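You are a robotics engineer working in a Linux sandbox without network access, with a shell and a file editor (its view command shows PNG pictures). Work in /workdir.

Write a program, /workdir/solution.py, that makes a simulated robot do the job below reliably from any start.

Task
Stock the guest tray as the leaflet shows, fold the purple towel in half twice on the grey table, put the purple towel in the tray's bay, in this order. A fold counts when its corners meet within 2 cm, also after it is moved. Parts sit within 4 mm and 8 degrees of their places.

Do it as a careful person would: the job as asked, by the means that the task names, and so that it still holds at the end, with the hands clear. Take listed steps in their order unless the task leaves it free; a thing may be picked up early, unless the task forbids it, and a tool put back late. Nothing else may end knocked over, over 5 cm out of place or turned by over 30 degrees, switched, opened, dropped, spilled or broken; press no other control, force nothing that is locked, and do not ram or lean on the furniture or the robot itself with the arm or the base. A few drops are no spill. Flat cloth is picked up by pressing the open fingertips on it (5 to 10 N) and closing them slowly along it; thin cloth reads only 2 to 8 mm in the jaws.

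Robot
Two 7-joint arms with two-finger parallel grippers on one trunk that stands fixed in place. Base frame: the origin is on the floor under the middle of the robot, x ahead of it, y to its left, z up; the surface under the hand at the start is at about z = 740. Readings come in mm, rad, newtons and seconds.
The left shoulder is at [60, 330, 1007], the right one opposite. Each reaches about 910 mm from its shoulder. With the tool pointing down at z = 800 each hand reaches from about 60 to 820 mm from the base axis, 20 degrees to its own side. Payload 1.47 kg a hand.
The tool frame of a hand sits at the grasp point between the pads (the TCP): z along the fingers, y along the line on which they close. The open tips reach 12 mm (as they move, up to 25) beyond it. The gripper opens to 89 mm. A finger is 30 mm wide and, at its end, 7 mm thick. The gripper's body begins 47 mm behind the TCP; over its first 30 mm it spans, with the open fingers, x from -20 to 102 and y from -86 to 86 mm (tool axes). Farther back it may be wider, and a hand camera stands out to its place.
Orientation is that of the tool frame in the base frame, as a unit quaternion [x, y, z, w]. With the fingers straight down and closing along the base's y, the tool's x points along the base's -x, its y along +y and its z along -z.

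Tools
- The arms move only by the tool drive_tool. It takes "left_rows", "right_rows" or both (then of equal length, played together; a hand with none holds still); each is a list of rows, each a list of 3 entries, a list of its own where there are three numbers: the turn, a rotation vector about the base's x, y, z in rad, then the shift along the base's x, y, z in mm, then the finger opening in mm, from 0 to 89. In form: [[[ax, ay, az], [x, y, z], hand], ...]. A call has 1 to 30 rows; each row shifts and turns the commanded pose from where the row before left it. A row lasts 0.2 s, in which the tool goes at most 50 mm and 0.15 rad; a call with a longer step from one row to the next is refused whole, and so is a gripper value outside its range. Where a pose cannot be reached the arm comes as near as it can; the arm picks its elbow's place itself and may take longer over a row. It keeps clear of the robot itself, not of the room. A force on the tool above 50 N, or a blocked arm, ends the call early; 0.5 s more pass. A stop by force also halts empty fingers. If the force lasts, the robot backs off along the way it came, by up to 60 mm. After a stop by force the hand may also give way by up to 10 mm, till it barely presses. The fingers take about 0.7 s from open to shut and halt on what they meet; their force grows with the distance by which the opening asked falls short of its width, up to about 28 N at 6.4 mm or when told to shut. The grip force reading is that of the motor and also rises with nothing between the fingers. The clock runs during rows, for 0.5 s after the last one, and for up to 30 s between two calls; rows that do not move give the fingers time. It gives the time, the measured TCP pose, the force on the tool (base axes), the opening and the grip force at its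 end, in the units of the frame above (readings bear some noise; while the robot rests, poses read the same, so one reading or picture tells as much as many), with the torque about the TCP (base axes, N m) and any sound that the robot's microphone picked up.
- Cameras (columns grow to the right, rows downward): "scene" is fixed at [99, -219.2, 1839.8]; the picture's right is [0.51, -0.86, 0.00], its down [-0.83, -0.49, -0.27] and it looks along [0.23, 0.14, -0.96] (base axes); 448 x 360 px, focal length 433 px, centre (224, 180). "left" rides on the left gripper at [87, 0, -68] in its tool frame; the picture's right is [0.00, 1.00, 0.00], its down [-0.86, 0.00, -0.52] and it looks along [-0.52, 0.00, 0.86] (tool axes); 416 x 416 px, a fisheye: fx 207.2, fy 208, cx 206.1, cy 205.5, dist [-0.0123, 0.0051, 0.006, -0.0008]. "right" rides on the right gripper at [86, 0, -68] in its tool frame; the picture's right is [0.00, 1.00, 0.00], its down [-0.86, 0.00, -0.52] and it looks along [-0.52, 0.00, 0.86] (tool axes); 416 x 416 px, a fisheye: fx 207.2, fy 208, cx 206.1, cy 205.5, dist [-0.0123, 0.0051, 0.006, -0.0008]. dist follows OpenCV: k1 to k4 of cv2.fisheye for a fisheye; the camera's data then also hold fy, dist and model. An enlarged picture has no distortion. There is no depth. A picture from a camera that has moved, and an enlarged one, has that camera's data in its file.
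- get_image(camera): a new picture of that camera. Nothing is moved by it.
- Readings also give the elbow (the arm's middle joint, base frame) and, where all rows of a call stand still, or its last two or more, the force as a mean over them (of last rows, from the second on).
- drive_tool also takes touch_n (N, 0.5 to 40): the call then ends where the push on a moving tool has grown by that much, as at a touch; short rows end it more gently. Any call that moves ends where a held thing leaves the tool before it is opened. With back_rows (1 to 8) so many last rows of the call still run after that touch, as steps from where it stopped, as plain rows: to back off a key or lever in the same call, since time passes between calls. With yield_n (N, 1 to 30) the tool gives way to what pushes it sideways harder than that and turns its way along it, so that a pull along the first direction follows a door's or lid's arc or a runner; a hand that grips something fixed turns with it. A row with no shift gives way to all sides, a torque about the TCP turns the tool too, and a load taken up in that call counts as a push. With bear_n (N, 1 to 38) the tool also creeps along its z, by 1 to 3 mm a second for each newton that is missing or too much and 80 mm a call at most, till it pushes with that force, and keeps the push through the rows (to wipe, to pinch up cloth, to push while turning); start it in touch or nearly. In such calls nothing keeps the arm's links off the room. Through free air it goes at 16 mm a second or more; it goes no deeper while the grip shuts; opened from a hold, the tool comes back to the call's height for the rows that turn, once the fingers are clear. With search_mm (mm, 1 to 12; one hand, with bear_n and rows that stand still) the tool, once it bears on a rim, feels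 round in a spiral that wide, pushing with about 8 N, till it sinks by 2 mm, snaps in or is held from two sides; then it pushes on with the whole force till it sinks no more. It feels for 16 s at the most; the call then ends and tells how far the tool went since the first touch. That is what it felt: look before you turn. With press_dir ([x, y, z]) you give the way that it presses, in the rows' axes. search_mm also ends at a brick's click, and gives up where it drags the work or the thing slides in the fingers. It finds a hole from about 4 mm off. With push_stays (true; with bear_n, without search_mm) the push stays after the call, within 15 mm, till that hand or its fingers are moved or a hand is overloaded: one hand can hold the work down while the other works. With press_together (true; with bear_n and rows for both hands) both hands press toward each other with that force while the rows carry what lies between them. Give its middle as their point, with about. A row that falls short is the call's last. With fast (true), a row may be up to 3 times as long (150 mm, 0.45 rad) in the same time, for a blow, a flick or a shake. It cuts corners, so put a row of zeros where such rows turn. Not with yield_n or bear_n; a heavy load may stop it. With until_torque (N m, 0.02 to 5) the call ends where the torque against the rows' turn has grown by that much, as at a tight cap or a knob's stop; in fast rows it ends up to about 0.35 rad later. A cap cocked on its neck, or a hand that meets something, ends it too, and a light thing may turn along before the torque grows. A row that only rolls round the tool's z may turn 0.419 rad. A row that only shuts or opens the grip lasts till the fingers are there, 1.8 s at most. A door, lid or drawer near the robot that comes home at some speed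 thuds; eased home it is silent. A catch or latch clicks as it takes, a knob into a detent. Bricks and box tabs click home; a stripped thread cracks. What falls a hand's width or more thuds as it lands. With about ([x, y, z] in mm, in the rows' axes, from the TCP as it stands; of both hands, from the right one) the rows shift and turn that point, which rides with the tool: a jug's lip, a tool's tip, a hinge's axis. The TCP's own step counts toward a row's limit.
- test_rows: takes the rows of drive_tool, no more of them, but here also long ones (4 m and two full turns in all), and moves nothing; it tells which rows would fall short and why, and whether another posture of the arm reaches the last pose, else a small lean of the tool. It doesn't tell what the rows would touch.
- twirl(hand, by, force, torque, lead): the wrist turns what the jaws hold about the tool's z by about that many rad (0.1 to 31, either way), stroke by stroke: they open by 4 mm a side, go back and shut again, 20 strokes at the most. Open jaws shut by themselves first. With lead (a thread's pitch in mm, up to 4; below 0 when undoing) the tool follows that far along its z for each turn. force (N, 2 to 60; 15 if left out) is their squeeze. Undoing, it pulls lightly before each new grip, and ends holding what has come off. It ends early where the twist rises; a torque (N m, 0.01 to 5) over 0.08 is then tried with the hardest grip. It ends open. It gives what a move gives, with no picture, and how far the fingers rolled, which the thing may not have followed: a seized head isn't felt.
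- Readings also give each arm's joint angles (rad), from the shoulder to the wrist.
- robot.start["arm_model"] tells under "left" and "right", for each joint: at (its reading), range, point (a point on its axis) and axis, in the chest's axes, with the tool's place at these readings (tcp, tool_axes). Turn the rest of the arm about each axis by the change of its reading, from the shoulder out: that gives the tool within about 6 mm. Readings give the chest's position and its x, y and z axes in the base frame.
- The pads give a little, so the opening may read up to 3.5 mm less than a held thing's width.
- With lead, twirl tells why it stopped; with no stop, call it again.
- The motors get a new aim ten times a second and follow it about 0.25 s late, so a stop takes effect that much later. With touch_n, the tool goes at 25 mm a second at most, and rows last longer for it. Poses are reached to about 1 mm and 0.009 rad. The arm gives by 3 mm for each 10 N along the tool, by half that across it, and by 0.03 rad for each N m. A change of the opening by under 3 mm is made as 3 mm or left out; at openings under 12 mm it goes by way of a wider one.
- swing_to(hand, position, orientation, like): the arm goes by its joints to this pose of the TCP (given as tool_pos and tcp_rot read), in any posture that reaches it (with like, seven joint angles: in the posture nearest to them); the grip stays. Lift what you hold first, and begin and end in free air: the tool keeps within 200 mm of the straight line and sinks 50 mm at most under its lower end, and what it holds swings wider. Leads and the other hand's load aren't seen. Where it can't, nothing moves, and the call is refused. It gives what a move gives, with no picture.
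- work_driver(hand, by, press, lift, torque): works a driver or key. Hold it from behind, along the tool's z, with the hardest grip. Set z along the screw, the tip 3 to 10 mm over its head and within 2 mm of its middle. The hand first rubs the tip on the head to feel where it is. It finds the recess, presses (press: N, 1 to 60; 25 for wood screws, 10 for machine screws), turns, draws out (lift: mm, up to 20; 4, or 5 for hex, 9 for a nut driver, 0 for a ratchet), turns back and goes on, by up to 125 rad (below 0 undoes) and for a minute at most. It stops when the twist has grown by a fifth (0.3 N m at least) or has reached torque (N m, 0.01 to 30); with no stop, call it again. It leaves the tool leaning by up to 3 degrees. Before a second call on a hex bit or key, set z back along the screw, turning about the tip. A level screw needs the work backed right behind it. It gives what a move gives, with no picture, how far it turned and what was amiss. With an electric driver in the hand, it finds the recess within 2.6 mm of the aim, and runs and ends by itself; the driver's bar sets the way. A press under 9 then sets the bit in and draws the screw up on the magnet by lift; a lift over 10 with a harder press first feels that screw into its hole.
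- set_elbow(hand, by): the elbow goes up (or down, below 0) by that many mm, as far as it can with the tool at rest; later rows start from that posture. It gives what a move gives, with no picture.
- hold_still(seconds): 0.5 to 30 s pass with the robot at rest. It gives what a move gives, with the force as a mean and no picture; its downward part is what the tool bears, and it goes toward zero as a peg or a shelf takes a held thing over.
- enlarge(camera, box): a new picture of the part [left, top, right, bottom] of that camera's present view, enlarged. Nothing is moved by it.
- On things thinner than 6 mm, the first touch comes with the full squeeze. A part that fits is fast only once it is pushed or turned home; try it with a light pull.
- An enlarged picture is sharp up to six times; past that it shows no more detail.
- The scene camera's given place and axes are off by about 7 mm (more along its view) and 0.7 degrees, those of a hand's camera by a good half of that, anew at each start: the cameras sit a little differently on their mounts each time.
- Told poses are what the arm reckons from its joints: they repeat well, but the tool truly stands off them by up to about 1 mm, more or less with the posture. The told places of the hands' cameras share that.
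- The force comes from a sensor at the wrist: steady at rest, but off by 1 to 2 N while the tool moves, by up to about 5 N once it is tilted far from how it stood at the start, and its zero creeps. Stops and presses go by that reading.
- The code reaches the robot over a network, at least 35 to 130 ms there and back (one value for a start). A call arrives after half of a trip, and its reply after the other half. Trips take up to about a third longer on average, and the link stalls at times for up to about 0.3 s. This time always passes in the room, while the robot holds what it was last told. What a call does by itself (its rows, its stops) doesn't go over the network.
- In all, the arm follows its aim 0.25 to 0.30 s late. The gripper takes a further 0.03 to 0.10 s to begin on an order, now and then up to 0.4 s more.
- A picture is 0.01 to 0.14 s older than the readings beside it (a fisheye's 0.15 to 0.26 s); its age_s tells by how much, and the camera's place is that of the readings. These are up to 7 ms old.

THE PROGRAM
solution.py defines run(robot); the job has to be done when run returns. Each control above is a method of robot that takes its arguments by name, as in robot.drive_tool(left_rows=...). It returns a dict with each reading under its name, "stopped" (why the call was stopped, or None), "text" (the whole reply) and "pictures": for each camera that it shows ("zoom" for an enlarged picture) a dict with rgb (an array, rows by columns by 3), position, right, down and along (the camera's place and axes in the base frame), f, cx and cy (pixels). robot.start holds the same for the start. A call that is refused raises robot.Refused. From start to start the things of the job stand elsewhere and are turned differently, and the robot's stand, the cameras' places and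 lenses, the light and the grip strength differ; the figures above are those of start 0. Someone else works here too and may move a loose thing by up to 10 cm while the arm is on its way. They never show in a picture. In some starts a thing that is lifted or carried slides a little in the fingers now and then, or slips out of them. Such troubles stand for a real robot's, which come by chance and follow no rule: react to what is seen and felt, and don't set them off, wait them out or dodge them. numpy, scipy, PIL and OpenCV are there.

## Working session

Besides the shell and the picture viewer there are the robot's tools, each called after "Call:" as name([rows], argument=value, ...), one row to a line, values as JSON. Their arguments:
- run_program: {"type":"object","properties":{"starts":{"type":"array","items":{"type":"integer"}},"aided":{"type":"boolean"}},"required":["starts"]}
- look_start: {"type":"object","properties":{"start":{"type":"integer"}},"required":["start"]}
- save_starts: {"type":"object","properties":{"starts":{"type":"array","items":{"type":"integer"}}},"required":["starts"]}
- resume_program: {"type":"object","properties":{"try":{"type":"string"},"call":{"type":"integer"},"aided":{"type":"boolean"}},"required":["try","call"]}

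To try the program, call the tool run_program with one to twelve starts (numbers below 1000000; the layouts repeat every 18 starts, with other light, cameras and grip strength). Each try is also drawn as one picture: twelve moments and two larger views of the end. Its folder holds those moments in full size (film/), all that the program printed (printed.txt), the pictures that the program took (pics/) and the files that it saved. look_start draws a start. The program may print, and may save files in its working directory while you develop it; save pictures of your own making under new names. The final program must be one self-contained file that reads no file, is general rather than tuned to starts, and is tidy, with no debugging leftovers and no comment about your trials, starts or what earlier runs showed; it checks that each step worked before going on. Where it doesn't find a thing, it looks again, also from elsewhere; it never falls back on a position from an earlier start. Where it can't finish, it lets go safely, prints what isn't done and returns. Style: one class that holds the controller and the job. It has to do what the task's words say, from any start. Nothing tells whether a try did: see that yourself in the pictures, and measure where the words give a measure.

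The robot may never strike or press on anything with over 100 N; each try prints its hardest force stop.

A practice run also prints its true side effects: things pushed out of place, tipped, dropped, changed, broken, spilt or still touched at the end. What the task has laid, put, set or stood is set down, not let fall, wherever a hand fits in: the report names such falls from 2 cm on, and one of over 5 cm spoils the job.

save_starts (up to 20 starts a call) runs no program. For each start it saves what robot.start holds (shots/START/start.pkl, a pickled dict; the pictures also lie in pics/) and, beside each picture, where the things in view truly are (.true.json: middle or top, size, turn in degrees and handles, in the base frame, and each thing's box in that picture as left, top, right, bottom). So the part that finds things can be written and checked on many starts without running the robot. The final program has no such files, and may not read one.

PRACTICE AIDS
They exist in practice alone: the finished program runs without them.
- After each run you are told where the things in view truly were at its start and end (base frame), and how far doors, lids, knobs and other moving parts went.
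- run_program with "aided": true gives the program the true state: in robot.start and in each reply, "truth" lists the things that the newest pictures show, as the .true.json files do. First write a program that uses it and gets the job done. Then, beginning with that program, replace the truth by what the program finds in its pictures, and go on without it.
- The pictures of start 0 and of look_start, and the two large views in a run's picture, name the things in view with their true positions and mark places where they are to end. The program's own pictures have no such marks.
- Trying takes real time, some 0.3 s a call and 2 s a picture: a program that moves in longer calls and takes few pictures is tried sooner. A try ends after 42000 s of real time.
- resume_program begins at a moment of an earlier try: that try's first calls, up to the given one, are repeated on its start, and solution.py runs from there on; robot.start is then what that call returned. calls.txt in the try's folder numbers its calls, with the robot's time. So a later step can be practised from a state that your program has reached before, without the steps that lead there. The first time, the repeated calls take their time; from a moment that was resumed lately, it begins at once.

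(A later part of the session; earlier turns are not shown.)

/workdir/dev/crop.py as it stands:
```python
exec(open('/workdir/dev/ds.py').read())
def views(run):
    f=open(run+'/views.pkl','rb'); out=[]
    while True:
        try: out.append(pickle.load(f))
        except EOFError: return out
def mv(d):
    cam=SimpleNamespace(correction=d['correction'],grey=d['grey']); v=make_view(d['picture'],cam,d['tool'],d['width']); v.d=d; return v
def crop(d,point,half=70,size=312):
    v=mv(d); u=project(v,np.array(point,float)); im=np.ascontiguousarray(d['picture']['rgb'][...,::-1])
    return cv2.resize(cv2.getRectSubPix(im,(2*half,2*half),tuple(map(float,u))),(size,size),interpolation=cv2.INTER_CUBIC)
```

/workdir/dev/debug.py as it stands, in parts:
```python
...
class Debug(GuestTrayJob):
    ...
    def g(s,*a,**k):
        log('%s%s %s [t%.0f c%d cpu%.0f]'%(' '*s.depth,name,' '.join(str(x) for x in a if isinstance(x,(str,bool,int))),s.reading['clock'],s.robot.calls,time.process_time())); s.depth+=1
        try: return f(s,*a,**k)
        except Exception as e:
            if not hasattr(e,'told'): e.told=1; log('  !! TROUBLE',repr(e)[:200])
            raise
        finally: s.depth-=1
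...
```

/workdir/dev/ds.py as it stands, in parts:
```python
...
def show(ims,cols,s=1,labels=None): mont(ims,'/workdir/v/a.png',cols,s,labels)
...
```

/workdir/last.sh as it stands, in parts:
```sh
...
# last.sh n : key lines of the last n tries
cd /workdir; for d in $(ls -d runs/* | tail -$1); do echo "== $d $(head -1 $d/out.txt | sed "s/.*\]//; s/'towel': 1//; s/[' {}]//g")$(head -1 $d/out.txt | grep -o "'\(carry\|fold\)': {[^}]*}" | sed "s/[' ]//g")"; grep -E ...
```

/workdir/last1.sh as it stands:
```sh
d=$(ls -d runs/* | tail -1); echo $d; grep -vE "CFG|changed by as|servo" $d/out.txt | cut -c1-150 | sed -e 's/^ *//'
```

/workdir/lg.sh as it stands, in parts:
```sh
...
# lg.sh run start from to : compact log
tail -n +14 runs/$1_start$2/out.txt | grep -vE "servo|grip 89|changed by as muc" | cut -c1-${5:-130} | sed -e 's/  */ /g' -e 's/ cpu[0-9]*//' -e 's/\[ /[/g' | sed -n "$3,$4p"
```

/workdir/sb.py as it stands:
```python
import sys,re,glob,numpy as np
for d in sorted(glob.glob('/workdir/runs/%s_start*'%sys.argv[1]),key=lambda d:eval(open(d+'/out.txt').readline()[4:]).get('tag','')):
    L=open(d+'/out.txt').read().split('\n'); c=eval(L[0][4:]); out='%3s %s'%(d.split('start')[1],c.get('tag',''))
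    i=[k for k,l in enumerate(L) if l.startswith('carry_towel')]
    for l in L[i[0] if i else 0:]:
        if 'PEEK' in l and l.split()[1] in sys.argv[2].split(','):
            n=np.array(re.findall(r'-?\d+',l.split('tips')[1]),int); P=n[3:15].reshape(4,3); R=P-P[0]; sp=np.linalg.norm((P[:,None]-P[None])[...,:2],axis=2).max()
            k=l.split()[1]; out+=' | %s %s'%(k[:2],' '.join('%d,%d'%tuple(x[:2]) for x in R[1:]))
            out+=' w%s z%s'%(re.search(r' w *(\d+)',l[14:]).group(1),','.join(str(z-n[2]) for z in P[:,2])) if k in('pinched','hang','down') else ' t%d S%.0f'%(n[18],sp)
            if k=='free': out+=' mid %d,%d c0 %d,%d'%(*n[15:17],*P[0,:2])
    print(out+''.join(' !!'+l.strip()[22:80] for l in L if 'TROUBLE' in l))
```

Call:
run_program(starts=[4,5,6,7,9,15,16,1,8,10,12,13], aided=true)

```text
start 4: the program ran to its end; ended at 868 s after 462 calls; force stops 0; side effects: none; picture: runs/056_start4/film.png
truly, at the start (base frame, mm): bamboo guest tray middle [454.0, -364.0, 752.0], turned -94.0 degrees; white soap dish middle [285.0, 385.0, 758.0], turned 141.0 degrees; bamboo soap rack middle [441.0, 402.0, 753.0], turned 159.0 degrees; orange guest soap middle [314.0, 290.0, 762.0], turned 82.0 degrees; blue tooth mug middle [434.0, 211.0, 790.0], turned -103.0 degrees; green guest bottle middle [271.0, 225.0, 790.0], turned 128.0 degrees; pink guest bottle middle [351.0, 210.0, 763.0], turned -14.0 degrees; yellow guest bottle middle [439.0, 99.0, 786.0], turned 3.0 degrees; purple towel middle [409.0, 6.0, 744.0], its own corners [[270.0, 164.0, 753.0], [216.0, -76.0, 743.0], [547.0, -149.0, 743.0], [596.0, 85.0, 744.0]], 99% lying open; grey table top [645.0, -70.0, 740.0], turned -90.0 degrees; tray's bay top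 [458.0, -309.0, 747.0], turned -94.0 degrees; guest tray leaflet middle [710.0, -120.0, 873.0], turned -90.0 degrees; toiletries board middle [353.0, 278.0, 744.0], turned -91.0 degrees
truly, at the end (base frame, mm): bamboo guest tray middle [448.0, -366.0, 752.0], turned -94.0 degrees; white soap dish middle [355.0, -446.0, 768.0], turned -94.0 degrees; bamboo soap rack middle [356.0, -446.0, 767.0], turned -94.0 degrees; orange guest soap middle [356.0, -447.0, 785.0], turned -94.0 degrees; blue tooth mug middle [437.0, -453.0, 788.0], turned 179.0 degrees; green guest bottle middle [506.0, -424.0, 788.0], turned -161.0 degrees; pink guest bottle middle [543.0, -461.0, 788.0], turned -8.0 degrees; yellow guest bottle middle [499.0, -493.0, 788.0], turned -75.0 degrees; purple towel middle [459.0, -318.0, 762.0], its own corners [[372.0, -385.0, 758.0], [366.0, -286.0, 768.0], [373.0, -258.0, 755.0], [375.0, -260.0, 750.0]], 32% lying open; grey table top [645.0, -70.0, 740.0], turned -90.0 degrees; tray's bay top [452.0, -312.0, 747.0], turned -94.0 degrees; toiletries board middle [373.0, 257.0, 744.0], turned -83.0 degrees

start 5: the program ran to its end; ended at 578 s after 325 calls; force stops 0; side effects: none; picture: runs/056_start5/film.png
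truly, at the start (base frame, mm): bamboo guest tray middle [490.0, -386.0, 752.0], turned -174.0 degrees; white soap dish middle [343.0, 423.0, 758.0], turned -40.0 degrees; bamboo soap rack middle [352.0, 227.0, 753.0], turned 136.0 degrees; orange guest soap middle [305.0, 338.0, 760.0], turned -6.0 degrees; blue tooth mug middle [482.0, 390.0, 790.0], turned 20.0 degrees; green guest bottle middle [389.0, 330.0, 790.0], turned 67.0 degrees; pink guest bottle middle [470.0, 508.0, 754.0], turned 180.0 degrees; yellow guest bottle middle [367.0, 98.0, 758.0], turned -179.0 degrees; purple towel middle [500.0, -7.0, 744.0], its own corners [[326.0, 116.0, 743.0], [327.0, -131.0, 743.0], [666.0, -126.0, 756.0], [667.0, 115.0, 759.0]], 100% lying open; grey table top [695.0, -20.0, 740.0], turned -90.0 degrees; tray's bay top [544.0, -380.0, 747.0], turned -174.0 degrees; toiletries board middle [400.0, 310.0, 744.0], turned -90.0 degrees; guest tray leaflet middle [760.0, -70.0, 873.0], turned -90.0 degrees
truly, at the end (base frame, mm): bamboo guest tray middle [490.0, -386.0, 752.0], turned -174.0 degrees; white soap dish middle [395.0, -309.0, 768.0], turned -175.0 degrees; bamboo soap rack middle [395.0, -310.0, 767.0], turned 6.0 degrees; orange guest soap middle [395.0, -311.0, 785.0], turned 5.0 degrees; blue tooth mug middle [404.0, -389.0, 788.0], turned -82.0 degrees; green guest bottle middle [445.0, -452.0, 788.0], turned -86.0 degrees; pink guest bottle middle [412.0, -495.0, 788.0], turned 19.0 degrees; yellow guest bottle middle [374.0, -459.0, 788.0], turned 46.0 degrees; purple towel middle [544.0, -373.0, 762.0], its own corners [[595.0, -297.0, 750.0], [587.0, -292.0, 773.0], [602.0, -296.0, 760.0], [600.0, -298.0, 755.0]], 26% lying open; grey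 table top [695.0, -20.0, 740.0], turned -90.0 degrees; tray's bay top [544.0, -380.0, 747.0], turned -174.0 degrees; toiletries board middle [400.0, 310.0, 744.0], turned -90.0 degrees

start 6: the program ran to its end; ended at 396 s after 227 calls; force stops 0; side effects: none; picture: runs/056_start6/film.png
truly, at the start (base frame, mm): bamboo guest tray middle [457.0, -470.0, 752.0], turned -85.0 degrees; white soap dish middle [419.0, 293.0, 758.0], turned -161.0 degrees; bamboo soap rack middle [309.0, 304.0, 750.0], turned -78.0 degrees; orange guest soap middle [355.0, 185.0, 762.0], turned 0.0 degrees; blue tooth mug middle [463.0, 112.0, 790.0], turned -104.0 degrees; green guest bottle middle [346.0, 83.0, 790.0], turned -167.0 degrees; pink guest bottle middle [371.0, 11.0, 790.0], turned -77.0 degrees; yellow guest bottle middle [430.0, -54.0, 758.0], turned 0.0 degrees; purple towel middle [466.0, -153.0, 743.0], its own corners [[302.0, -15.0, 743.0], [283.0, -262.0, 743.0], [625.0, -286.0, 743.0], [649.0, -46.0, 744.0]], 100% lying open; grey table top [695.0, -170.0, 740.0], turned -90.0 degrees; tray's bay top [453.0, -415.0, 747.0], turned -85.0 degrees; toiletries board middle [400.0, 160.0, 744.0], turned -90.0 degrees
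truly, at the end (base frame, mm): bamboo guest tray middle [457.0, -470.0, 752.0], turned -85.0 degrees; white soap dish middle [379.0, -565.0, 768.0], turned 95.0 degrees; bamboo soap rack middle [345.0, -151.0, 750.0], turned -135.0 degrees; orange guest soap middle [355.0, 185.0, 762.0], turned 0.0 degrees; blue tooth mug middle [463.0, 112.0, 790.0], turned -104.0 degrees; green guest bottle middle [346.0, 83.0, 790.0], turned -167.0 degrees; pink guest bottle middle [371.0, 11.0, 790.0], turned -77.0 degrees; yellow guest bottle middle [430.0, -54.0, 758.0], turned 0.0 degrees; purple towel middle [467.0, -152.0, 743.0], its own corners [[302.0, -15.0, 743.0], [284.0, -253.0, 743.0], [625.0, -286.0, 743.0], [649.0, -46.0, 744.0]], 100% lying open; grey table top [695.0, -170.0, 740.0], turned -90.0 degrees; tray's bay top [453.0, -415.0, 747.0], turned -85.0 degrees; toiletries board middle [400.0, 160.0, 744.0], turned -90.0 degrees
Not done: stock the tray, fold the towel, put the towel in the bay (the rack is not in its place: stopped in row 10 (left hand): the arm was blocked; the commanded pose is now the measured one).
The left hand is not parked (stopped in row 15 (left hand): the arm was blocked (forearm on something outside); the commanded pose is now the measured one).

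start 7: the program ran to its end; ended at 815 s after 434 calls; force stops 0; side effects: none; picture: runs/056_start7/film.png
truly, at the start (base frame, mm): bamboo guest tray middle [421.0, -399.0, 752.0], turned 83.0 degrees; white soap dish middle [412.0, 462.0, 757.0], turned 143.0 degrees; bamboo soap rack middle [432.0, 352.0, 753.0], turned 112.0 degrees; orange guest soap middle [315.0, 331.0, 762.0], turned 0.0 degrees; blue tooth mug middle [406.0, 247.0, 790.0], turned -90.0 degrees; green guest bottle middle [255.0, 388.0, 781.0], turned 140.0 degrees; pink guest bottle middle [334.0, 211.0, 790.0], turned 12.0 degrees; yellow guest bottle middle [399.0, 89.0, 758.0], turned -175.0 degrees; purple towel middle [406.0, 30.0, 744.0], its own corners [[262.0, 184.0, 751.0], [212.0, -58.0, 742.0], [550.0, -120.0, 743.0], [599.0, 117.0, 744.0]], 100% lying open; grey table top [645.0, -20.0, 740.0], turned -90.0 degrees; tray's bay top [414.0, -453.0, 747.0], turned 83.0 degrees; guest tray leaflet middle [710.0, -70.0, 873.0], turned -90.0 degrees; toiletries board middle [360.0, 306.0, 744.0], turned -90.0 degrees
truly, at the end (base frame, mm): bamboo guest tray middle [420.0, -399.0, 752.0], turned 83.0 degrees; white soap dish middle [515.0, -322.0, 768.0], turned 84.0 degrees; bamboo soap rack middle [513.0, -322.0, 767.0], turned 83.0 degrees; orange guest soap middle [517.0, -321.0, 785.0], turned -96.0 degrees; blue tooth mug middle [405.0, 247.0, 790.0], turned -90.0 degrees; green guest bottle middle [334.0, 221.0, 763.0], turned 173.0 degrees; pink guest bottle middle [328.0, -301.0, 788.0], turned -43.0 degrees; yellow guest bottle middle [372.0, -270.0, 788.0], turned 144.0 degrees; purple towel middle [406.0, 30.0, 744.0], its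 own corners [[262.0, 184.0, 751.0], [212.0, -58.0, 742.0], [550.0, -120.0, 743.0], [599.0, 116.0, 744.0]], 100% lying open; grey table top [645.0, -20.0, 740.0], turned -90.0 degrees; tray's bay top [414.0, -453.0, 747.0], turned 83.0 degrees; toiletries board middle [360.0, 306.0, 744.0], turned -90.0 degrees
Not done: stock the tray, fold the towel, put the towel in the bay (the green is not in its place: stopped in row 28 (left hand): the arm was blocked; the commanded pose is now the measured one).

start 9: the program ran to its end; ended at 443 s after 257 calls; force stops 0; side effects: none; picture: runs/056_start9/film.png
truly, at the start (base frame, mm): bamboo guest tray middle [474.0, -427.0, 752.0], turned -167.0 degrees; white soap dish middle [362.0, 419.0, 756.0], turned -152.0 degrees; bamboo soap rack middle [448.0, 295.0, 753.0], turned -90.0 degrees; orange guest soap middle [324.0, 279.0, 762.0], turned -144.0 degrees; blue tooth mug middle [445.0, 200.0, 790.0], turned -90.0 degrees; green guest bottle middle [412.0, 34.0, 758.0], turned -178.0 degrees; pink guest bottle middle [526.0, 362.0, 754.0], turned -90.0 degrees; yellow guest bottle middle [460.0, 116.0, 795.0], turned 76.0 degrees; purple towel middle [474.0, 0.0, 744.0], its own corners [[321.0, 145.0, 753.0], [286.0, -99.0, 743.0], [625.0, -142.0, 743.0], [659.0, 97.0, 744.0]], 100% lying open; grey table top [695.0, -70.0, 740.0], turned -90.0 degrees; tray's bay top [527.0, -415.0, 747.0], turned -167.0 degrees; guest tray leaflet middle [760.0, -120.0, 873.0], turned -90.0 degrees; toiletries board middle [400.0, 260.0, 744.0], turned -90.0 degrees
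truly, at the end (base frame, mm): bamboo guest tray middle [474.0, -427.0, 752.0], turned -167.0 degrees; white soap dish middle [371.0, -364.0, 768.0], turned -167.0 degrees; bamboo soap rack middle [370.0, -363.0, 767.0], turned -166.0 degrees; orange guest soap middle [370.0, -361.0, 785.0], turned -167.0 degrees; blue tooth mug middle [445.0, 200.0, 790.0], turned -90.0 degrees; green guest bottle middle [411.0, 34.0, 758.0], turned -178.0 degrees; pink guest bottle middle [599.0, 180.0, 58.0], turned -100.0 degrees; yellow guest bottle middle [368.0, -516.0, 788.0], turned 35.0 degrees; purple towel middle [473.0, 0.0, 744.0], its own corners [[320.0, 144.0, 753.0], [286.0, -99.0, 743.0], [621.0, -142.0, 743.0], [660.0, 97.0, 744.0]], 100% lying open; grey table top [695.0, -70.0, 740.0], turned -90.0 degrees; tray's bay top [527.0, -415.0, 747.0], turned -167.0 degrees; toiletries board middle [400.0, 260.0, 744.0], turned -90.0 degrees
Not done: stock the tray, fold the towel, put the towel in the bay (the pink is not to be seen).

start 15: the program ran to its end; ended at 637 s after 325 calls; force stops 0; side effects: none; picture: runs/056_start15/film.png
truly, at the start (base frame, mm): bamboo guest tray middle [405.0, -239.0, 752.0], turned -104.0 degrees; white soap dish middle [342.0, 504.0, 758.0], turned -149.0 degrees; bamboo soap rack middle [441.0, 434.0, 753.0], turned -74.0 degrees; orange guest soap middle [316.0, 405.0, 762.0], turned -2.0 degrees; blue tooth mug middle [387.0, 331.0, 790.0], turned 90.0 degrees; green guest bottle middle [324.0, 317.0, 790.0], turned -95.0 degrees; pink guest bottle middle [283.0, 254.0, 790.0], turned 4.0 degrees; yellow guest bottle middle [379.0, 185.0, 754.0], turned 177.0 degrees; purple towel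 middle [446.0, 14.0, 746.0], its own corners [[268.0, 132.0, 743.0], [287.0, -113.0, 756.0], [614.0, -101.0, 753.0], [613.0, 140.0, 753.0]], 97% lying open; grey table top [645.0, 30.0, 740.0], turned -90.0 degrees; tray's bay top [418.0, -187.0, 747.0], turned -104.0 degrees; toiletries board middle [360.0, 378.0, 744.0], turned -92.0 degrees; guest tray leaflet middle [710.0, -20.0, 873.0], turned -90.0 degrees
truly, at the end (base frame, mm): bamboo guest tray middle [409.0, -240.0, 752.0], turned -105.0 degrees; white soap dish middle [302.0, -303.0, 768.0], turned 74.0 degrees; bamboo soap rack middle [305.0, -302.0, 767.0], turned -106.0 degrees; orange guest soap middle [303.0, -302.0, 785.0], turned -105.0 degrees; blue tooth mug middle [382.0, -324.0, 788.0], turned -41.0 degrees; green guest bottle middle [455.0, -307.0, 788.0], turned 162.0 degrees; pink guest bottle middle [484.0, -352.0, 788.0], turned -63.0 degrees; yellow guest bottle middle [436.0, -376.0, 788.0], turned 107.0 degrees; purple towel middle [311.0, 47.0, 750.0], its own corners [[234.0, 135.0, 743.0], [246.0, -111.0, 755.0], [247.0, 143.0, 755.0], [237.0, 134.0, 749.0]], 39% lying open; grey table top [645.0, 30.0, 740.0], turned -90.0 degrees; tray's bay top [423.0, -188.0, 747.0], turned -105.0 degrees; toiletries board middle [360.0, 378.0, 744.0], turned -92.0 degrees
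Not done: fold the towel, put the towel in the bay (the towel is not folded: the towel is not between the fingers).

start 16: the program ran to its end; ended at 641 s after 361 calls; force stops 0; side effects: none; picture: runs/056_start16/film.png
truly, at the start (base frame, mm): bamboo guest tray middle [412.0, -402.0, 752.0], turned 116.0 degrees; white soap dish middle [299.0, 392.0, 758.0], turned -138.0 degrees; bamboo soap rack middle [440.0, 284.0, 753.0], turned -28.0 degrees; orange guest soap middle [304.0, 282.0, 762.0], turned -100.0 degrees; blue tooth mug middle [427.0, 402.0, 790.0], turned -121.0 degrees; green guest bottle middle [289.0, 112.0, 790.0], turned -73.0 degrees; pink guest bottle middle [342.0, 199.0, 790.0], turned 121.0 degrees; yellow guest bottle middle [395.0, 113.0, 790.0], turned -45.0 degrees; purple towel middle [443.0, -35.0, 743.0], its own corners [[274.0, 96.0, 743.0], [265.0, -152.0, 743.0], [607.0, -162.0, 743.0], [617.0, 79.0, 758.0]], 100% lying open; grey table top [645.0, -70.0, 740.0], turned -90.0 degrees; tray's bay top [436.0, -451.0, 747.0], turned 116.0 degrees; toiletries board middle [372.0, 258.0, 744.0], turned -90.0 degrees; guest tray leaflet middle [710.0, -120.0, 873.0], turned -90.0 degrees
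truly, at the end (base frame, mm): bamboo guest tray middle [412.0, -402.0, 752.0], turned 116.0 degrees; white soap dish middle [451.0, -286.0, 768.0], turned 116.0 degrees; bamboo soap rack middle [450.0, -287.0, 767.0], turned -64.0 degrees; orange guest soap middle [449.0, -287.0, 785.0], turned -64.0 degrees; blue tooth mug middle [378.0, -320.0, 788.0], turned 148.0 degrees; green guest bottle middle [334.0, -382.0, 788.0], turned -153.0 degrees; pink guest bottle middle [281.0, -368.0, 788.0], turned 45.0 degrees; yellow guest bottle middle [302.0, -319.0, 788.0], turned -100.0 degrees; purple towel middle [440.0, -443.0, 762.0], its own corners [[528.0, -472.0, 750.0], [529.0, -451.0, 772.0], [531.0, -479.0, 760.0], [528.0, -476.0, 755.0]], 26% lying open; grey table top [645.0, -70.0, 740.0], turned -90.0 degrees; tray's bay top [436.0, -451.0, 747.0], turned 116.0 degrees; toiletries board middle [372.0, 258.0, 744.0], turned -90.0 degrees

start 1: the program ran to its end; ended at 646 s after 333 calls; force stops 0; side effects: none; picture: runs/056_start1/film.png
truly, at the start (base frame, mm): bamboo guest tray middle [473.0, -526.0, 752.0], turned 17.0 degrees; white soap dish middle [354.0, 349.0, 758.0], turned 50.0 degrees; bamboo soap rack middle [444.0, 246.0, 753.0], turned -93.0 degrees; orange guest soap middle [375.0, 219.0, 762.0], turned -3.0 degrees; blue tooth mug middle [401.0, 135.0, 790.0], turned -139.0 degrees; green guest bottle middle [319.0, 114.0, 790.0], turned 174.0 degrees; pink guest bottle middle [359.0, 66.0, 790.0], turned 172.0 degrees; yellow guest bottle middle [480.0, 401.0, 754.0], turned -3.0 degrees; purple towel middle [492.0, -101.0, 743.0], its own corners [[322.0, 28.0, 743.0], [315.0, -220.0, 743.0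], [658.0, -226.0, 743.0], [666.0, 15.0, 756.0]], 100% lying open; grey table top [695.0, -120.0, 740.0], turned -90.0 degrees; tray's bay top [421.0, -542.0, 747.0], turned 17.0 degrees; toiletries board middle [395.0, 214.0, 744.0], turned -93.0 degrees; guest tray leaflet middle [760.0, -170.0, 873.0], turned -90.0 degrees
truly, at the end (base frame, mm): bamboo guest tray middle [473.0, -526.0, 752.0], turned 17.0 degrees; white soap dish middle [583.0, -583.0, 768.0], turned 17.0 degrees; bamboo soap rack middle [582.0, -582.0, 767.0], turned -163.0 degrees; orange guest soap middle [583.0, -581.0, 785.0], turned -163.0 degrees; blue tooth mug middle [559.0, -505.0, 788.0], turned 137.0 degrees; green guest bottle middle [505.0, -452.0, 788.0], turned 92.0 degrees; pink guest bottle middle [527.0, -403.0, 788.0], turned 81.0 degrees; yellow guest bottle middle [572.0, -431.0, 788.0], turned -139.0 degrees; purple towel middle [420.0, -536.0, 761.0], its own corners [[454.0, -450.0, 750.0], [449.0, -449.0, 774.0], [465.0, -450.0, 758.0], [459.0, -447.0, 755.0]], 27% lying open; grey table top [695.0, -120.0, 740.0], turned -90.0 degrees; tray's bay top [421.0, -542.0, 747.0], turned 17.0 degrees; toiletries board middle [394.0, 214.0, 744.0], turned -93.0 degrees

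start 8: the program ran to its end; ended at 242 s after 133 calls; force stops 0; side effects: none; picture: runs/056_start8/film.png
truly, at the start (base frame, mm): bamboo guest tray middle [472.0, -346.0, 752.0], turned 112.0 degrees; white soap dish middle [387.0, 452.0, 758.0], turned -107.0 degrees; bamboo soap rack middle [448.0, 345.0, 753.0], turned -90.0 degrees; orange guest soap middle [307.0, 332.0, 760.0], turned -1.0 degrees; blue tooth mug middle [445.0, 250.0, 790.0], turned -90.0 degrees; green guest bottle middle [531.0, 173.0, 754.0], turned 92.0 degrees; pink guest bottle middle [362.0, 268.0, 790.0], turned -133.0 degrees; yellow guest bottle middle [440.0, 180.0, 790.0], turned 0.0 degrees; purple towel middle [499.0, -6.0, 744.0], its own corners [[326.0, 119.0, 743.0], [325.0, -129.0, 743.0], [665.0, -127.0, 754.0], [668.0, 114.0, 760.0]], 100% lying open; grey table top [695.0, -20.0, 740.0], turned -90.0 degrees; tray's bay top [492.0, -397.0, 747.0], turned 112.0 degrees; toiletries board middle [400.0, 310.0, 744.0], turned -90.0 degrees; guest tray leaflet middle [760.0, -70.0, 873.0], turned -90.0 degrees
truly, at the end (base frame, mm): bamboo guest tray middle [472.0, -346.0, 752.0], turned 112.0 degrees; white soap dish middle [518.0, -233.0, 768.0], turned 112.0 degrees; bamboo soap rack middle [518.0, -234.0, 767.0], turned 113.0 degrees; orange guest soap middle [307.0, 333.0, 760.0], turned -1.0 degrees; blue tooth mug middle [445.0, 250.0, 790.0], turned -90.0 degrees; green guest bottle middle [531.0, 173.0, 754.0], turned 92.0 degrees; pink guest bottle middle [362.0, 268.0, 790.0], turned -133.0 degrees; yellow guest bottle middle [440.0, 180.0, 790.0], turned 0.0 degrees; purple towel middle [499.0, -6.0, 744.0], its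 own corners [[326.0, 119.0, 743.0], [325.0, -129.0, 743.0], [665.0, -127.0, 754.0], [668.0, 114.0, 760.0]], 100% lying open; grey table top [695.0, -20.0, 740.0], turned -90.0 degrees; tray's bay top [492.0, -397.0, 747.0], turned 112.0 degrees; toiletries board middle [400.0, 310.0, 744.0], turned -90.0 degrees
Not done: stock the tray, fold the towel, put the towel in the bay (the right arm falls short).

start 10: the program ran to its end; ended at 615 s after 339 calls; force stops 0; side effects: none; picture: runs/056_start10/film.png
truly, at the start (base frame, mm): bamboo guest tray middle [416.0, -436.0, 752.0], turned 75.0 degrees; white soap dish middle [344.0, 412.0, 758.0], turned -80.0 degrees; bamboo soap rack middle [437.0, 260.0, 750.0], turned -82.0 degrees; orange guest soap middle [324.0, 309.0, 762.0], turned -34.0 degrees; blue tooth mug middle [384.0, 145.0, 790.0], turned -79.0 degrees; green guest bottle middle [327.0, 207.0, 790.0], turned 3.0 degrees; pink guest bottle middle [409.0, 363.0, 790.0], turned -84.0 degrees; yellow guest bottle middle [288.0, 143.0, 790.0], turned 59.0 degrees; purple towel middle [436.0, -33.0, 744.0], its own corners [[269.0, 100.0, 743.0], [257.0, -147.0, 743.0], [598.0, -162.0, 749.0], [613.0, 79.0, 756.0]], 100% lying open; grey table top [645.0, -70.0, 740.0], turned -90.0 degrees; tray's bay top [402.0, -489.0, 747.0], turned 75.0 degrees; guest tray leaflet middle [695.0, -173.0, 873.0], turned -90.0 degrees; toiletries board middle [350.0, 260.0, 744.0], turned -90.0 degrees
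truly, at the end (base frame, mm): bamboo guest tray middle [416.0, -436.0, 752.0], turned 75.0 degrees; white soap dish middle [522.0, -374.0, 768.0], turned -105.0 degrees; bamboo soap rack middle [521.0, -374.0, 767.0], turned -106.0 degrees; orange guest soap middle [522.0, -375.0, 785.0], turned -105.0 degrees; blue tooth mug middle [445.0, -353.0, 788.0], turned -129.0 degrees; green guest bottle middle [370.0, -370.0, 788.0], turned -107.0 degrees; pink guest bottle middle [342.0, -326.0, 788.0], turned -92.0 degrees; yellow guest bottle middle [389.0, -302.0, 788.0], turned 2.0 degrees; purple towel middle [407.0, -489.0, 761.0], its own corners [[357.0, -431.0, 750.0], [333.0, -421.0, 773.0], [343.0, -410.0, 753.0], [349.0, -417.0, 751.0]], 28% lying open; grey table top [645.0, -70.0, 740.0], turned -90.0 degrees; tray's bay top [402.0, -489.0, 747.0], turned 75.0 degrees; toiletries board middle [350.0, 260.0, 744.0], turned -90.0 degrees

start 12: the program ran to its end; ended at 733 s after 435 calls; force stops 0; side effects: none; picture: runs/056_start12/film.png
truly, at the start (base frame, mm): bamboo guest tray middle [409.0, -391.0, 752.0], turned -85.0 degrees; white soap dish middle [305.0, 396.0, 758.0], turned 70.0 degrees; bamboo soap rack middle [406.0, 278.0, 753.0], turned -92.0 degrees; orange guest soap middle [279.0, 142.0, 762.0], turned -169.0 degrees; blue tooth mug middle [399.0, 184.0, 790.0], turned -92.0 degrees; green guest bottle middle [279.0, 231.0, 790.0], turned -77.0 degrees; pink guest bottle middle [361.0, 118.0, 790.0], turned 56.0 degrees; yellow guest bottle middle [410.0, 435.0, 754.0], turned -5.0 degrees; purple towel middle [439.0, -49.0, 743.0], its own corners [[266.0, 75.0, 743.0], [266.0, -173.0, 743.0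], [608.0, -169.0, 743.0], [612.0, 72.0, 749.0]], 100% lying open; grey table top [645.0, -70.0, 740.0], turned -90.0 degrees; tray's bay top [404.0, -337.0, 747.0], turned -85.0 degrees; toiletries board middle [357.0, 245.0, 744.0], turned -92.0 degrees; guest tray leaflet middle [710.0, -120.0, 873.0], turned -90.0 degrees
truly, at the end (base frame, mm): bamboo guest tray middle [407.0, -392.0, 752.0], turned -86.0 degrees; white soap dish middle [327.0, -486.0, 768.0], turned -85.0 degrees; bamboo soap rack middle [330.0, -485.0, 767.0], turned 95.0 degrees; orange guest soap middle [329.0, -486.0, 785.0], turned -86.0 degrees; blue tooth mug middle [409.0, -481.0, 788.0], turned 180.0 degrees; green guest bottle middle [474.0, -439.0, 788.0], turned -159.0 degrees; pink guest bottle middle [516.0, -472.0, 788.0], turned -22.0 degrees; yellow guest bottle middle [479.0, -510.0, 788.0], turned -136.0 degrees; purple towel middle [411.0, -337.0, 761.0], its own corners [[485.0, -395.0, 750.0], [491.0, -384.0, 774.0], [481.0, -404.0, 759.0], [484.0, -400.0, 755.0]], 28% lying open; grey table top [645.0, -70.0, 740.0], turned -90.0 degrees; tray's bay top [403.0, -338.0, 747.0], turned -86.0 degrees; toiletries board middle [357.0, 245.0, 744.0], turned -92.0 degrees

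start 13: the program ran to its end; ended at 737 s after 392 calls; force stops 0; side effects: none; picture: runs/056_start13/film.png
truly, at the start (base frame, mm): bamboo guest tray middle [399.0, -321.0, 752.0], turned 96.0 degrees; white soap dish middle [332.0, 475.0, 758.0], turned 3.0 degrees; bamboo soap rack middle [429.0, 415.0, 753.0], turned -178.0 degrees; orange guest soap middle [266.0, 397.0, 761.0], turned 0.0 degrees; blue tooth mug middle [406.0, 307.0, 790.0], turned -87.0 degrees; green guest bottle middle [488.0, 526.0, 754.0], turned 99.0 degrees; pink guest bottle middle [326.0, 275.0, 790.0], turned 137.0 degrees; yellow guest bottle middle [289.0, 220.0, 790.0], turned 34.0 degrees; purple towel middle [451.0, 50.0, 744.0], its own corners [[276.0, 173.0, 743.0], [279.0, -75.0, 743.0], [617.0, -68.0, 757.0], [618.0, 173.0, 760.0]], 100% lying open; grey table top [645.0, 30.0, 740.0], turned -90.0 degrees; tray's bay top [405.0, -375.0, 747.0], turned 96.0 degrees; toiletries board middle [358.0, 364.0, 744.0], turned -87.0 degrees; guest tray leaflet middle [710.0, -20.0, 873.0], turned -90.0 degrees
truly, at the end (base frame, mm): bamboo guest tray middle [399.0, -321.0, 752.0], turned 96.0 degrees; white soap dish middle [474.0, -225.0, 768.0], turned -83.0 degrees; bamboo soap rack middle [472.0, -224.0, 767.0], turned 97.0 degrees; orange guest soap middle [472.0, -225.0, 785.0], turned -83.0 degrees; blue tooth mug middle [394.0, -234.0, 788.0], turned 165.0 degrees; green guest bottle middle [331.0, -276.0, 788.0], turned 3.0 degrees; pink guest bottle middle [287.0, -246.0, 788.0], turned 96.0 degrees; yellow guest bottle middle [322.0, -206.0, 788.0], turned -16.0 degrees; purple towel middle [411.0, -374.0, 762.0], its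 own corners [[487.0, -425.0, 750.0], [493.0, -417.0, 774.0], [485.0, -434.0, 759.0], [486.0, -430.0, 754.0]], 26% lying open; grey table top [645.0, 30.0, 740.0], turned -90.0 degrees; tray's bay top [405.0, -376.0, 747.0], turned 96.0 degrees; toiletries board middle [358.0, 364.0, 744.0], turned -87.0 degrees
```

```bash
cd /workdir; python3 sb.py 056 before,pinched,hang,free 2>&1 | cut -c1-230; for s in 4 5 16 1 10 12 13; do echo "$s $(grep -m1 HALF runs/056_start$s/out.txt | sed 's/.*c0 err//') $(grep -m1 FOLDED runs/056_start$s/out.txt | cut -c1-60) $(grep 'side {' runs/056_start$s/out.txt)"; done
```

```text
  5  | pi 6,2 11,-235 21,-244 w15 z-2,11,20,-2 | be 4,1 7,7 6,-8 t32 S15 | pi 1,5 3,10 1,2 w12 z3,7,13,54 | ha 1,4 3,11 -4,0 w12 z2,6,12,52 | fr 1,5 -1,7 -6,-8 t32 S16 mid -8,0 c0 -78,58
 12  | pi 4,1 17,-231 26,-244 w15 z-2,12,25,-2 | be 2,2 7,7 5,-10 t33 S17 | pi 0,3 2,8 -6,2 w13 z0,6,12,50 | ha 0,3 2,9 -9,-5 w12 z0,7,13,51 | fr 2,5 5,9 -6,-11 t31 S23 mid -7,0 c0 -77,64 !!r('no room to set the yellow down')
 16  | pi 4,0 10,-234 20,-245 w15 z-1,13,23,-1 | be 2,1 5,7 6,-16 t35 S23 | pi 1,3 5,9 -6,-4 w13 z2,6,14,47 | ha 1,3 3,10 -10,-10 w13 z2,6,14,46 | fr 2,4 0,8 -10,-18 t34 S28 mid -7,-5 c0 -73,60 !!r('the rack is not between the fin
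  8  !!r('the rack is not between the fingers') !!r('no room to set the soap down') !!r('the right arm falls short')
  7  !!r('no room to set the dish down') !!r('no room to set the dish down') !!r('no room to set the dish down') !!r('no room to set the dish down') !!r('no room to set the dish down') !!r('no room to set the soap down') !!r('stop
  1  | pi 3,3 10,-234 23,-243 w16 z-2,12,22,-2 | be 1,3 5,10 7,-6 t33 S16 | pi 0,4 5,11 0,7 w12 z3,7,13,51 | ha 1,3 4,11 -2,3 w12 z3,6,13,50 | fr -1,5 3,10 -2,-5 t32 S16 mid -5,0 c0 -78,58 !!r('stopped in row 5 (right hand): the h
 15  | pi 5,-1 14,-237 13,-246 w13 z-6,6,5,-6 !!r('the towel is not between the fingers') !!r('the towel is not between the fingers') !!r('the towel is not between the fingers') !!r('the towel is not between the fingers') !!r('the
  6  !!r('the rack is not in its place: stopped in row 10 (left h
 10  | pi 2,2 16,-232 26,-244 w15 z-2,11,19,-2 | pi 2,1 10,-228 22,-242 w9 z-2,11,36,-2 | be 1,1 -2,10 -7,-4 t32 S15 | pi 0,3 4,10 -3,-2 w10 z4,7,11,50 | ha -1,2 4,9 -4,-3 w10 z4,8,11,50 | fr -12,11 -19,16 -26,3 t34 S26 mid 3,2 c0
  4  | pi 10,1 15,-234 27,-244 w13 z-1,13,17,-1 | be 7,1 6,7 4,-8 t38 S15 | pi 27,-17 31,-12 19,-24 w10 z-7,-3,5,47 | ha 96,66 101,71 88,58 w9 z-169,-2,6,48 | fr -6,125 -8,126 -13,98 t45 S126 mid 9,-4 c0 -73,-77 !!r('stopped in ro
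 13  | pi 6,2 16,-233 26,-244 w15 z-2,12,23,-2 | be 4,2 8,11 8,-5 t33 S16 | pi 2,4 7,12 2,4 w11 z3,6,14,52 | ha 2,4 6,13 -3,-1 w11 z3,6,14,52 | fr 2,4 3,8 -6,-8 t35 S18 mid -7,-1 c0 -77,59 !!r('stopped in row 5 (right hand): the h
  9  !!r('stopped in row 4 (right hand): the held thing left the  !!r('stopped in row 17 (left hand): the held thing left the  !!r('the pink is not to be seen')
4  [5.6 0.6] HALF left [ 9.  0. 14.] right [-0. 15. 16.] top 21 FOLDED   0,  0, 3   7,  0, 8   6,  9,13   6, -2,27 top 37 SP    side {'right': 1}
5  [ 5.5 -0.5] HALF left [ 6.  2. 13.] right [-3. 13. 13.] top 19 FOLDED   0,  0, 3   3,  2, 8   7,  9,14   6, -4,27 top 32 SP    side {'right': 1}
16  [5.4 0.6] HALF left [ 5.  1. 14.] right [-2. 13. 10.] top 18 FOLDED   0,  0, 3   2,  1, 9   7,  9,14   7, -4,27 top 32 SP    side {'right': 1}
1  [1.7 0.7] HALF left [ 3.  2. 14.] right [-5. 15. 13.] top 19 FOLDED   0,  0, 3   0,  3, 9   4, 10,14   7, -2,27 top 33 SP    side {'right': 1}
10  [2.  0.3] HALF left [ 3.  2. 13.] right [ 2. 17. 17.] top 21 FOLDED   0,  0, 3   0,  0, 8   2, 15,10  -3,  5,27 top 35 SP    side {'right': 1}
12  [ 3.4 -0.4] HALF left [ 4. -0. 14.] right [-1. 13. 15.] top 19 FOLDED   0,  0, 3   3,  0, 8   7,  9,12   5, -2,27 top 37 SP    side {'right': 1}
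13  [5.5 1.9] HALF left [ 7.  2. 14.] right [-2. 13. 11.] top 18 FOLDED   0,  0, 3   4,  1, 8   9, 10,14   8, -2,27 top 32 SP    side {'right': 1}
```

```bash
cd /workdir && for s in 6 7 8 9; do echo "=== $s"; grep -nE "^ *(stock|search|swing|let_go|plan)|TROUBLE|stop: .*block|sound|END|test:" runs/056_start$s/out.txt | cut -c1-150 | sed -e 's/  */ /g' -e 's/ cpu[0-9]*//' | grep -v "swing" | tail -22; done
```

```text
=== 6
106: let_go left [t242 c129]
107: search rack left [t243 c130]
113: stop: stopped in row 10 (left hand): the arm was blocked (forearm on somethi
114: let_go left [t266 c145]
115: search rack left [t267 c146]
121: stop: stopped in row 15 (left hand): the arm was blocked (forearm on somethi
122: let_go left [t293 c161]
123: search rack left [t294 c162]
129: stop: stopped in row 10 (left hand): the arm was blocked (forearm on somethi
130: let_go left [t319 c177]
131: search rack left [t320 c178]
137: stop: stopped in row 15 (left hand): the arm was blocked (forearm on somethi
138: let_go left [t345 c193]
139: search rack left [t346 c194]
145: stop: stopped in row 10 (left hand): the arm was blocked; the commanded pose
146: let_go left [t370 c209]
147: search rack left [t371 c210]
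152: !! TROUBLE RuntimeError('the rack is not in its place: stopped in row 10 (left hand): the arm was blocked; the commanded pose is now the measure
153:let_go left [t388 c222]
155: stop: stopped in row 15 (left hand): the arm was blocked (forearm on somethi
156:let_go right [t395 c226]
157:END t396 calls 227 pics 51 80 left bulges 484 432
=== 7
314: plan green left [330. 180. 790.] cost 13.5 w28/10 lean/swivel [ 1. -1.5 0.6 -1. ]
328: let_go left [t721 c391]
329: search green left [t722 c392]
331: plan green left [480. 165. 781.] cost 21.4 w28/10 lean/swivel [ 1. -1.6 0.6 -1. ]
333: stop: stopped in row 27 (left hand): the arm was blocked; the commanded pose
334: !! TROUBLE RuntimeError('stopped in row 27 (left hand): the arm was blocked; the commanded pose is now the measured one')
335: let_go left [t743 c400]
336: search green left [t744 c401]
339: plan green left [480. 165. 781.] cost 21.6 w28/10 lean/swivel [ 1. -1.6 0.6 -1.2]
341: stop: stopped in row 28 (left hand): the arm was blocked (forearm on somethi
342: !! TROUBLE RuntimeError('stopped in row 28 (left hand): the arm was blocked (forearm on something outside); the commanded pose is now the measur
343: let_go left [t768 c411]
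344: search green left [t769 c412]
347: plan green left [480. 165. 781.] cost 21.0 w28/16 lean/swivel [ 1. -1.6 0.6 -1.2]
349: stop: stopped in row 28 (left hand): the arm was blocked; the commanded pose
350: !! TROUBLE RuntimeError('stopped in row 28 (left hand): the arm was blocked; the commanded pose is now the measured one')
351: let_go left [t794 c422]
352: search green left [t794 c423]
355: !! TROUBLE RuntimeError('the green is not in its place: stopped in row 28 (left hand): the arm was blocked; the commanded pose is now the measur
356:let_go left [t808 c431]
357:let_go right [t814 c433]
358:END t815 calls 434 pics 111 113 left bulges 606 578
=== 8
29:stock dish [t30 c23]
30: plan dish left [390. 60. 753.] cost 4.0 w56/16 lean/swivel [0. 0.9 0. 0.9]
45: plan dish right direct cost 0.2 w56/16 lean/swivel [ 0. -0.6 0. -1.4]
63:stock rack [t120 c60]
64: plan rack left [390. 60. 748.5] cost 4.3 w44/16 lean/swivel [0. 1.5 0. 0.9]
69: !! TROUBLE RuntimeError('the rack is not between the fingers')
70: let_go left [t134 c67]
71: search rack left [t136 c68]
73: plan rack left [390. 60. 748.5] cost 4.0 w70/16 lean/swivel [ 0. -0.2 0. -0.1]
90: plan rack right direct cost 0.3 w44/16 lean/swivel [ 0. -0.1 0. -1.4]
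106:stock soap [t202 c112]
107: plan soap right direct cost 3.3 w40/16 lean/swivel [ 0.3 -1.3 0. -1.4]
114: !! TROUBLE RuntimeError('no room to set the soap down')
115: let_go right [t215 c119]
119: search soap right [t221 c122]
121: !! TROUBLE RuntimeError('the right arm falls short')
122:let_go left [t234 c130]
123:let_go right [t235 c131]
124:END t242 calls 133 pics 36 62 left bulges 508 511
=== 9
81: plan rack right direct cost 0.1 w44/16 lean/swivel [ 0. -0.3 0. 0.3]
98:stock soap [t190 c99]
99: plan soap right direct cost 2.9 w62/16 lean/swivel [0.2 1. 0.2 1.9]
116:stock yellow [t216 c117]
117: plan yellow right direct cost 0.0 w28/16 lean/swivel [0. 0.2 0. 0.3]
124: !! TROUBLE RuntimeError('stopped in row 4 (right hand): the held thing left the tool; the commanded pose is now the measured one')
125: let_go right [t231 c126]
126: search yellow right [t232 c127]
128: plan yellow left [345. 135. 790.] cost 11.8 w28/16 lean/swivel [ 0.8 -2.2 1. -1.1]
142: let_go left [t280 c153]
143: search yellow left [t281 c154]
147: plan yellow left [345. 135. 790.] cost 12.4 w28/10 lean/swivel [ 1. -1.3 0.6 -1.1]
164: plan yellow right direct cost 0.1 w28/16 lean/swivel [0.1 0. 0. 0.1]
184:stock pink [t367 c208]
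185: plan pink left [345. 135. 790.] cost 9.7 w28/16 lean/swivel [ 0.6 -0.1 1. 1.1]
193: !! TROUBLE RuntimeError('stopped in row 17 (left hand): the held thing left the tool; the commanded pose is now the measured one')
194: let_go left [t388 c220]
195: search pink left [t389 c221]
199: !! TROUBLE RuntimeError('the pink is not to be seen')
200:let_go left [t431 c253]
201:let_go right [t438 c255]
202:END t443 calls 257 pics 71 79 left bulges 560 497
```

```bash
cd /workdir && sed -n 64,113p runs/056_start6/out.txt | grep -vE "servo|grip 89" | cut -c1-140 | sed -e 's/  */ /g' -e 's/ cpu[0-9]*//' -e 's/\[ /[/g'; grep -m1 walls runs/056_start6/out.txt; grep walls runs/056_start6/out.txt | sed -n 2p; echo ==8; sed -n 106,122p runs/056_start8/out.txt | cut -c1-150 | sed -e 's/  */ /g' -e 's/ cpu[0-9]*//' -e 's/\[ /[/g'
```

```text
stock rack [t125 c61]
 plan rack left [510. -150. 748.5] cost 7.8 w70/16 lean/swivel [0.1 0.3 0.2 1.9]
 pick [t132 c63]
 pic21 rack [310.4 303.6 751.8] yaw 102 r0.68 err [1.4 -0.4 1.8] tilt 13/17 yaw 0.3
 touch False [-0.3 -0.3 0.1] [1.1 -3.1 3.3] F [0.0, -0.1, 0.2]
 grip 60 -> 70.0 26N [308.7 303. 771.1] F [-0.2, -0.3, 0.4]
 put False [t142 c69]
 pic22 rack [342.6 -148. 766.8] yaw 44 r0.43 err [-1.4 0. -0.2] tilt 3/3 yaw -0.5
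 hold change [-1.9 0.7 2. ] [-0.4 3.1 0.6]
 stop: stopped in row 11 (left hand): the force on the tool changed by as muc
 touch True [-0.4 -0.9 6.4] [-2.3 0.8 -1.5] F [-0.6, -0.7, 1.9]
 grip 78 -> 78.0 0N [349.5 -154.3 768.7] F [0.1, 0.1, 0.0]
 pic23 rack [345.7 -151.9 750.6] yaw 45 r0.73 err [0.7 -0.9 0.6] tilt 0/0 yaw -0.1
 misfit [412.8 15.9 49.6] False
 swing left [t158 c79]
 stop: stopped in row 11 (left hand): the arm was blocked (forearm on somethi
 let_go left [t163 c81]
 search rack left [t164 c82]
 swing left [t164 c83]
 swing left [t170 c87]
 swing left [t176 c91]
 pic26 rack [345.7 -151.4 750.6] yaw 45 r0.63 err [0.7 -0.4 0.6] tilt 0/0 yaw -0.0
 swing left [t185 c95]
 stop: stopped in row 15 (left hand): the arm was blocked (forearm on somethi
 let_go left [t190 c97]
 search rack left [t191 c98]
 swing left [t191 c99]
 swing left [t198 c103]
 swing left [t203 c107]
 pic29 rack [345.7 -151.4 750.4] yaw 45 r0.63 err [0.7 -0.4 0.4] tilt 0/0 yaw -0.2
 swing left [t211 c111]
 stop: stopped in row 10 (left hand): the arm was blocked (forearm on somethi
 let_go left [t215 c113]
 search rack left [t216 c114]
 swing left [t217 c115]
 swing left [t222 c119]
 swing left [t228 c123]
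 pic32 rack [345.6 -151.6 750.9] yaw 45 r0.64 err [0.6 -0.6 0.9] tilt 1/0 yaw -0.0
 swing left [t237 c127]
 stop: stopped in row 15 (left hand): the arm was blocked (forearm on somethi
 let_go left [t242 c129]
 search rack left [t243 c130]
 swing left [t243 c131]
 swing left [t250 c135]
 swing left [t256 c139]
 pic35 rack [345.6 -151.5 750. ] yaw 45 r0.63 err [0.6 -0.5 -0. ] tilt 1/0 yaw 0.0
 swing left [t263 c143]
 stop: stopped in row 10 (left hand): the arm was blocked (forearm on somethi
    pic0 walls [500. 464. 740.] yaw 0 r0.00 
    pic12 walls [500. 468. 740.] yaw 0 r0.00 
==8
stock soap [t202 c112]
 plan soap right direct cost 3.3 w40/16 lean/swivel [0.3 -1.3 0. -1.4]
 pick [t202 c113]
 pic33 soap [307.4 332.5 761.1] yaw -1 r0.78 err [0.4 0.5 1.1] tilt 13/14 yaw -0.5
 touch False [0.4 -0. -0.6] [0.6 1.1 5.4] F [0.1, 0.0, 0.1]
 grip 30 -> 40.0 22N [294. 332.9 779. ] F [0.0, 0.1, 0.2]
 put True [t215 c119]
 put False [t215 c119]
 !! TROUBLE RuntimeError('no room to set the soap down')
 let_go right [t215 c119]
 stop: stopped in row 11 (right hand): the force on the tool changed by as mu
 touch True [-0.5 0.6 11.8] [0. 0. 0.] F [-0.2, 0.2, 0.2]
 grip 52 -> 52.1 0N [293.4 333.6 778.8] F [-0.1, 0.1, 0.0]
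 search soap right [t221 c122]
 swing right [t231 c128]
 !! TROUBLE RuntimeError('the right arm falls short')
let_go left [t234 c130]
```

```bash
cd /workdir && sed -n 76,82p runs/056_start6/calls.txt | cut -c1-250; ls runs/056_start6 runs/056_start6/film | tr '\n' ' '; python3 - <<'E'
exec(open('/workdir/dev/crop.py').read())
f=sorted(glob.glob('runs/056_start6/film/*')); g=sorted(glob.glob('runs/056_start7/film/*'))
show([cv2.resize(cv2.imread(x),(440,330)) for x in (f[4],f[5],f[6],f[-1],g[-2],g[-1])],3,1)
E
```

```text
76 153.6 s drive_tool
77 154.8 s drive_tool
78 154.8 s enlarge
79 157.5 s drive_tool
80 159.3 s swing_to
81 162.7 s drive_tool
82 163.5 s drive_tool
runs/056_start6: calls.txt film film.png notes.pkl out.txt pics printed.txt solution.py views.pkl  runs/056_start6/film: 00_0s.png 01_21s.png 02_69s.png 03_90s.png 04_115s.png 05_139s.png 06_175s.png 07_207s.png 08_249s.png 09_293s.png 10_345s.png 11_396s.png 
```

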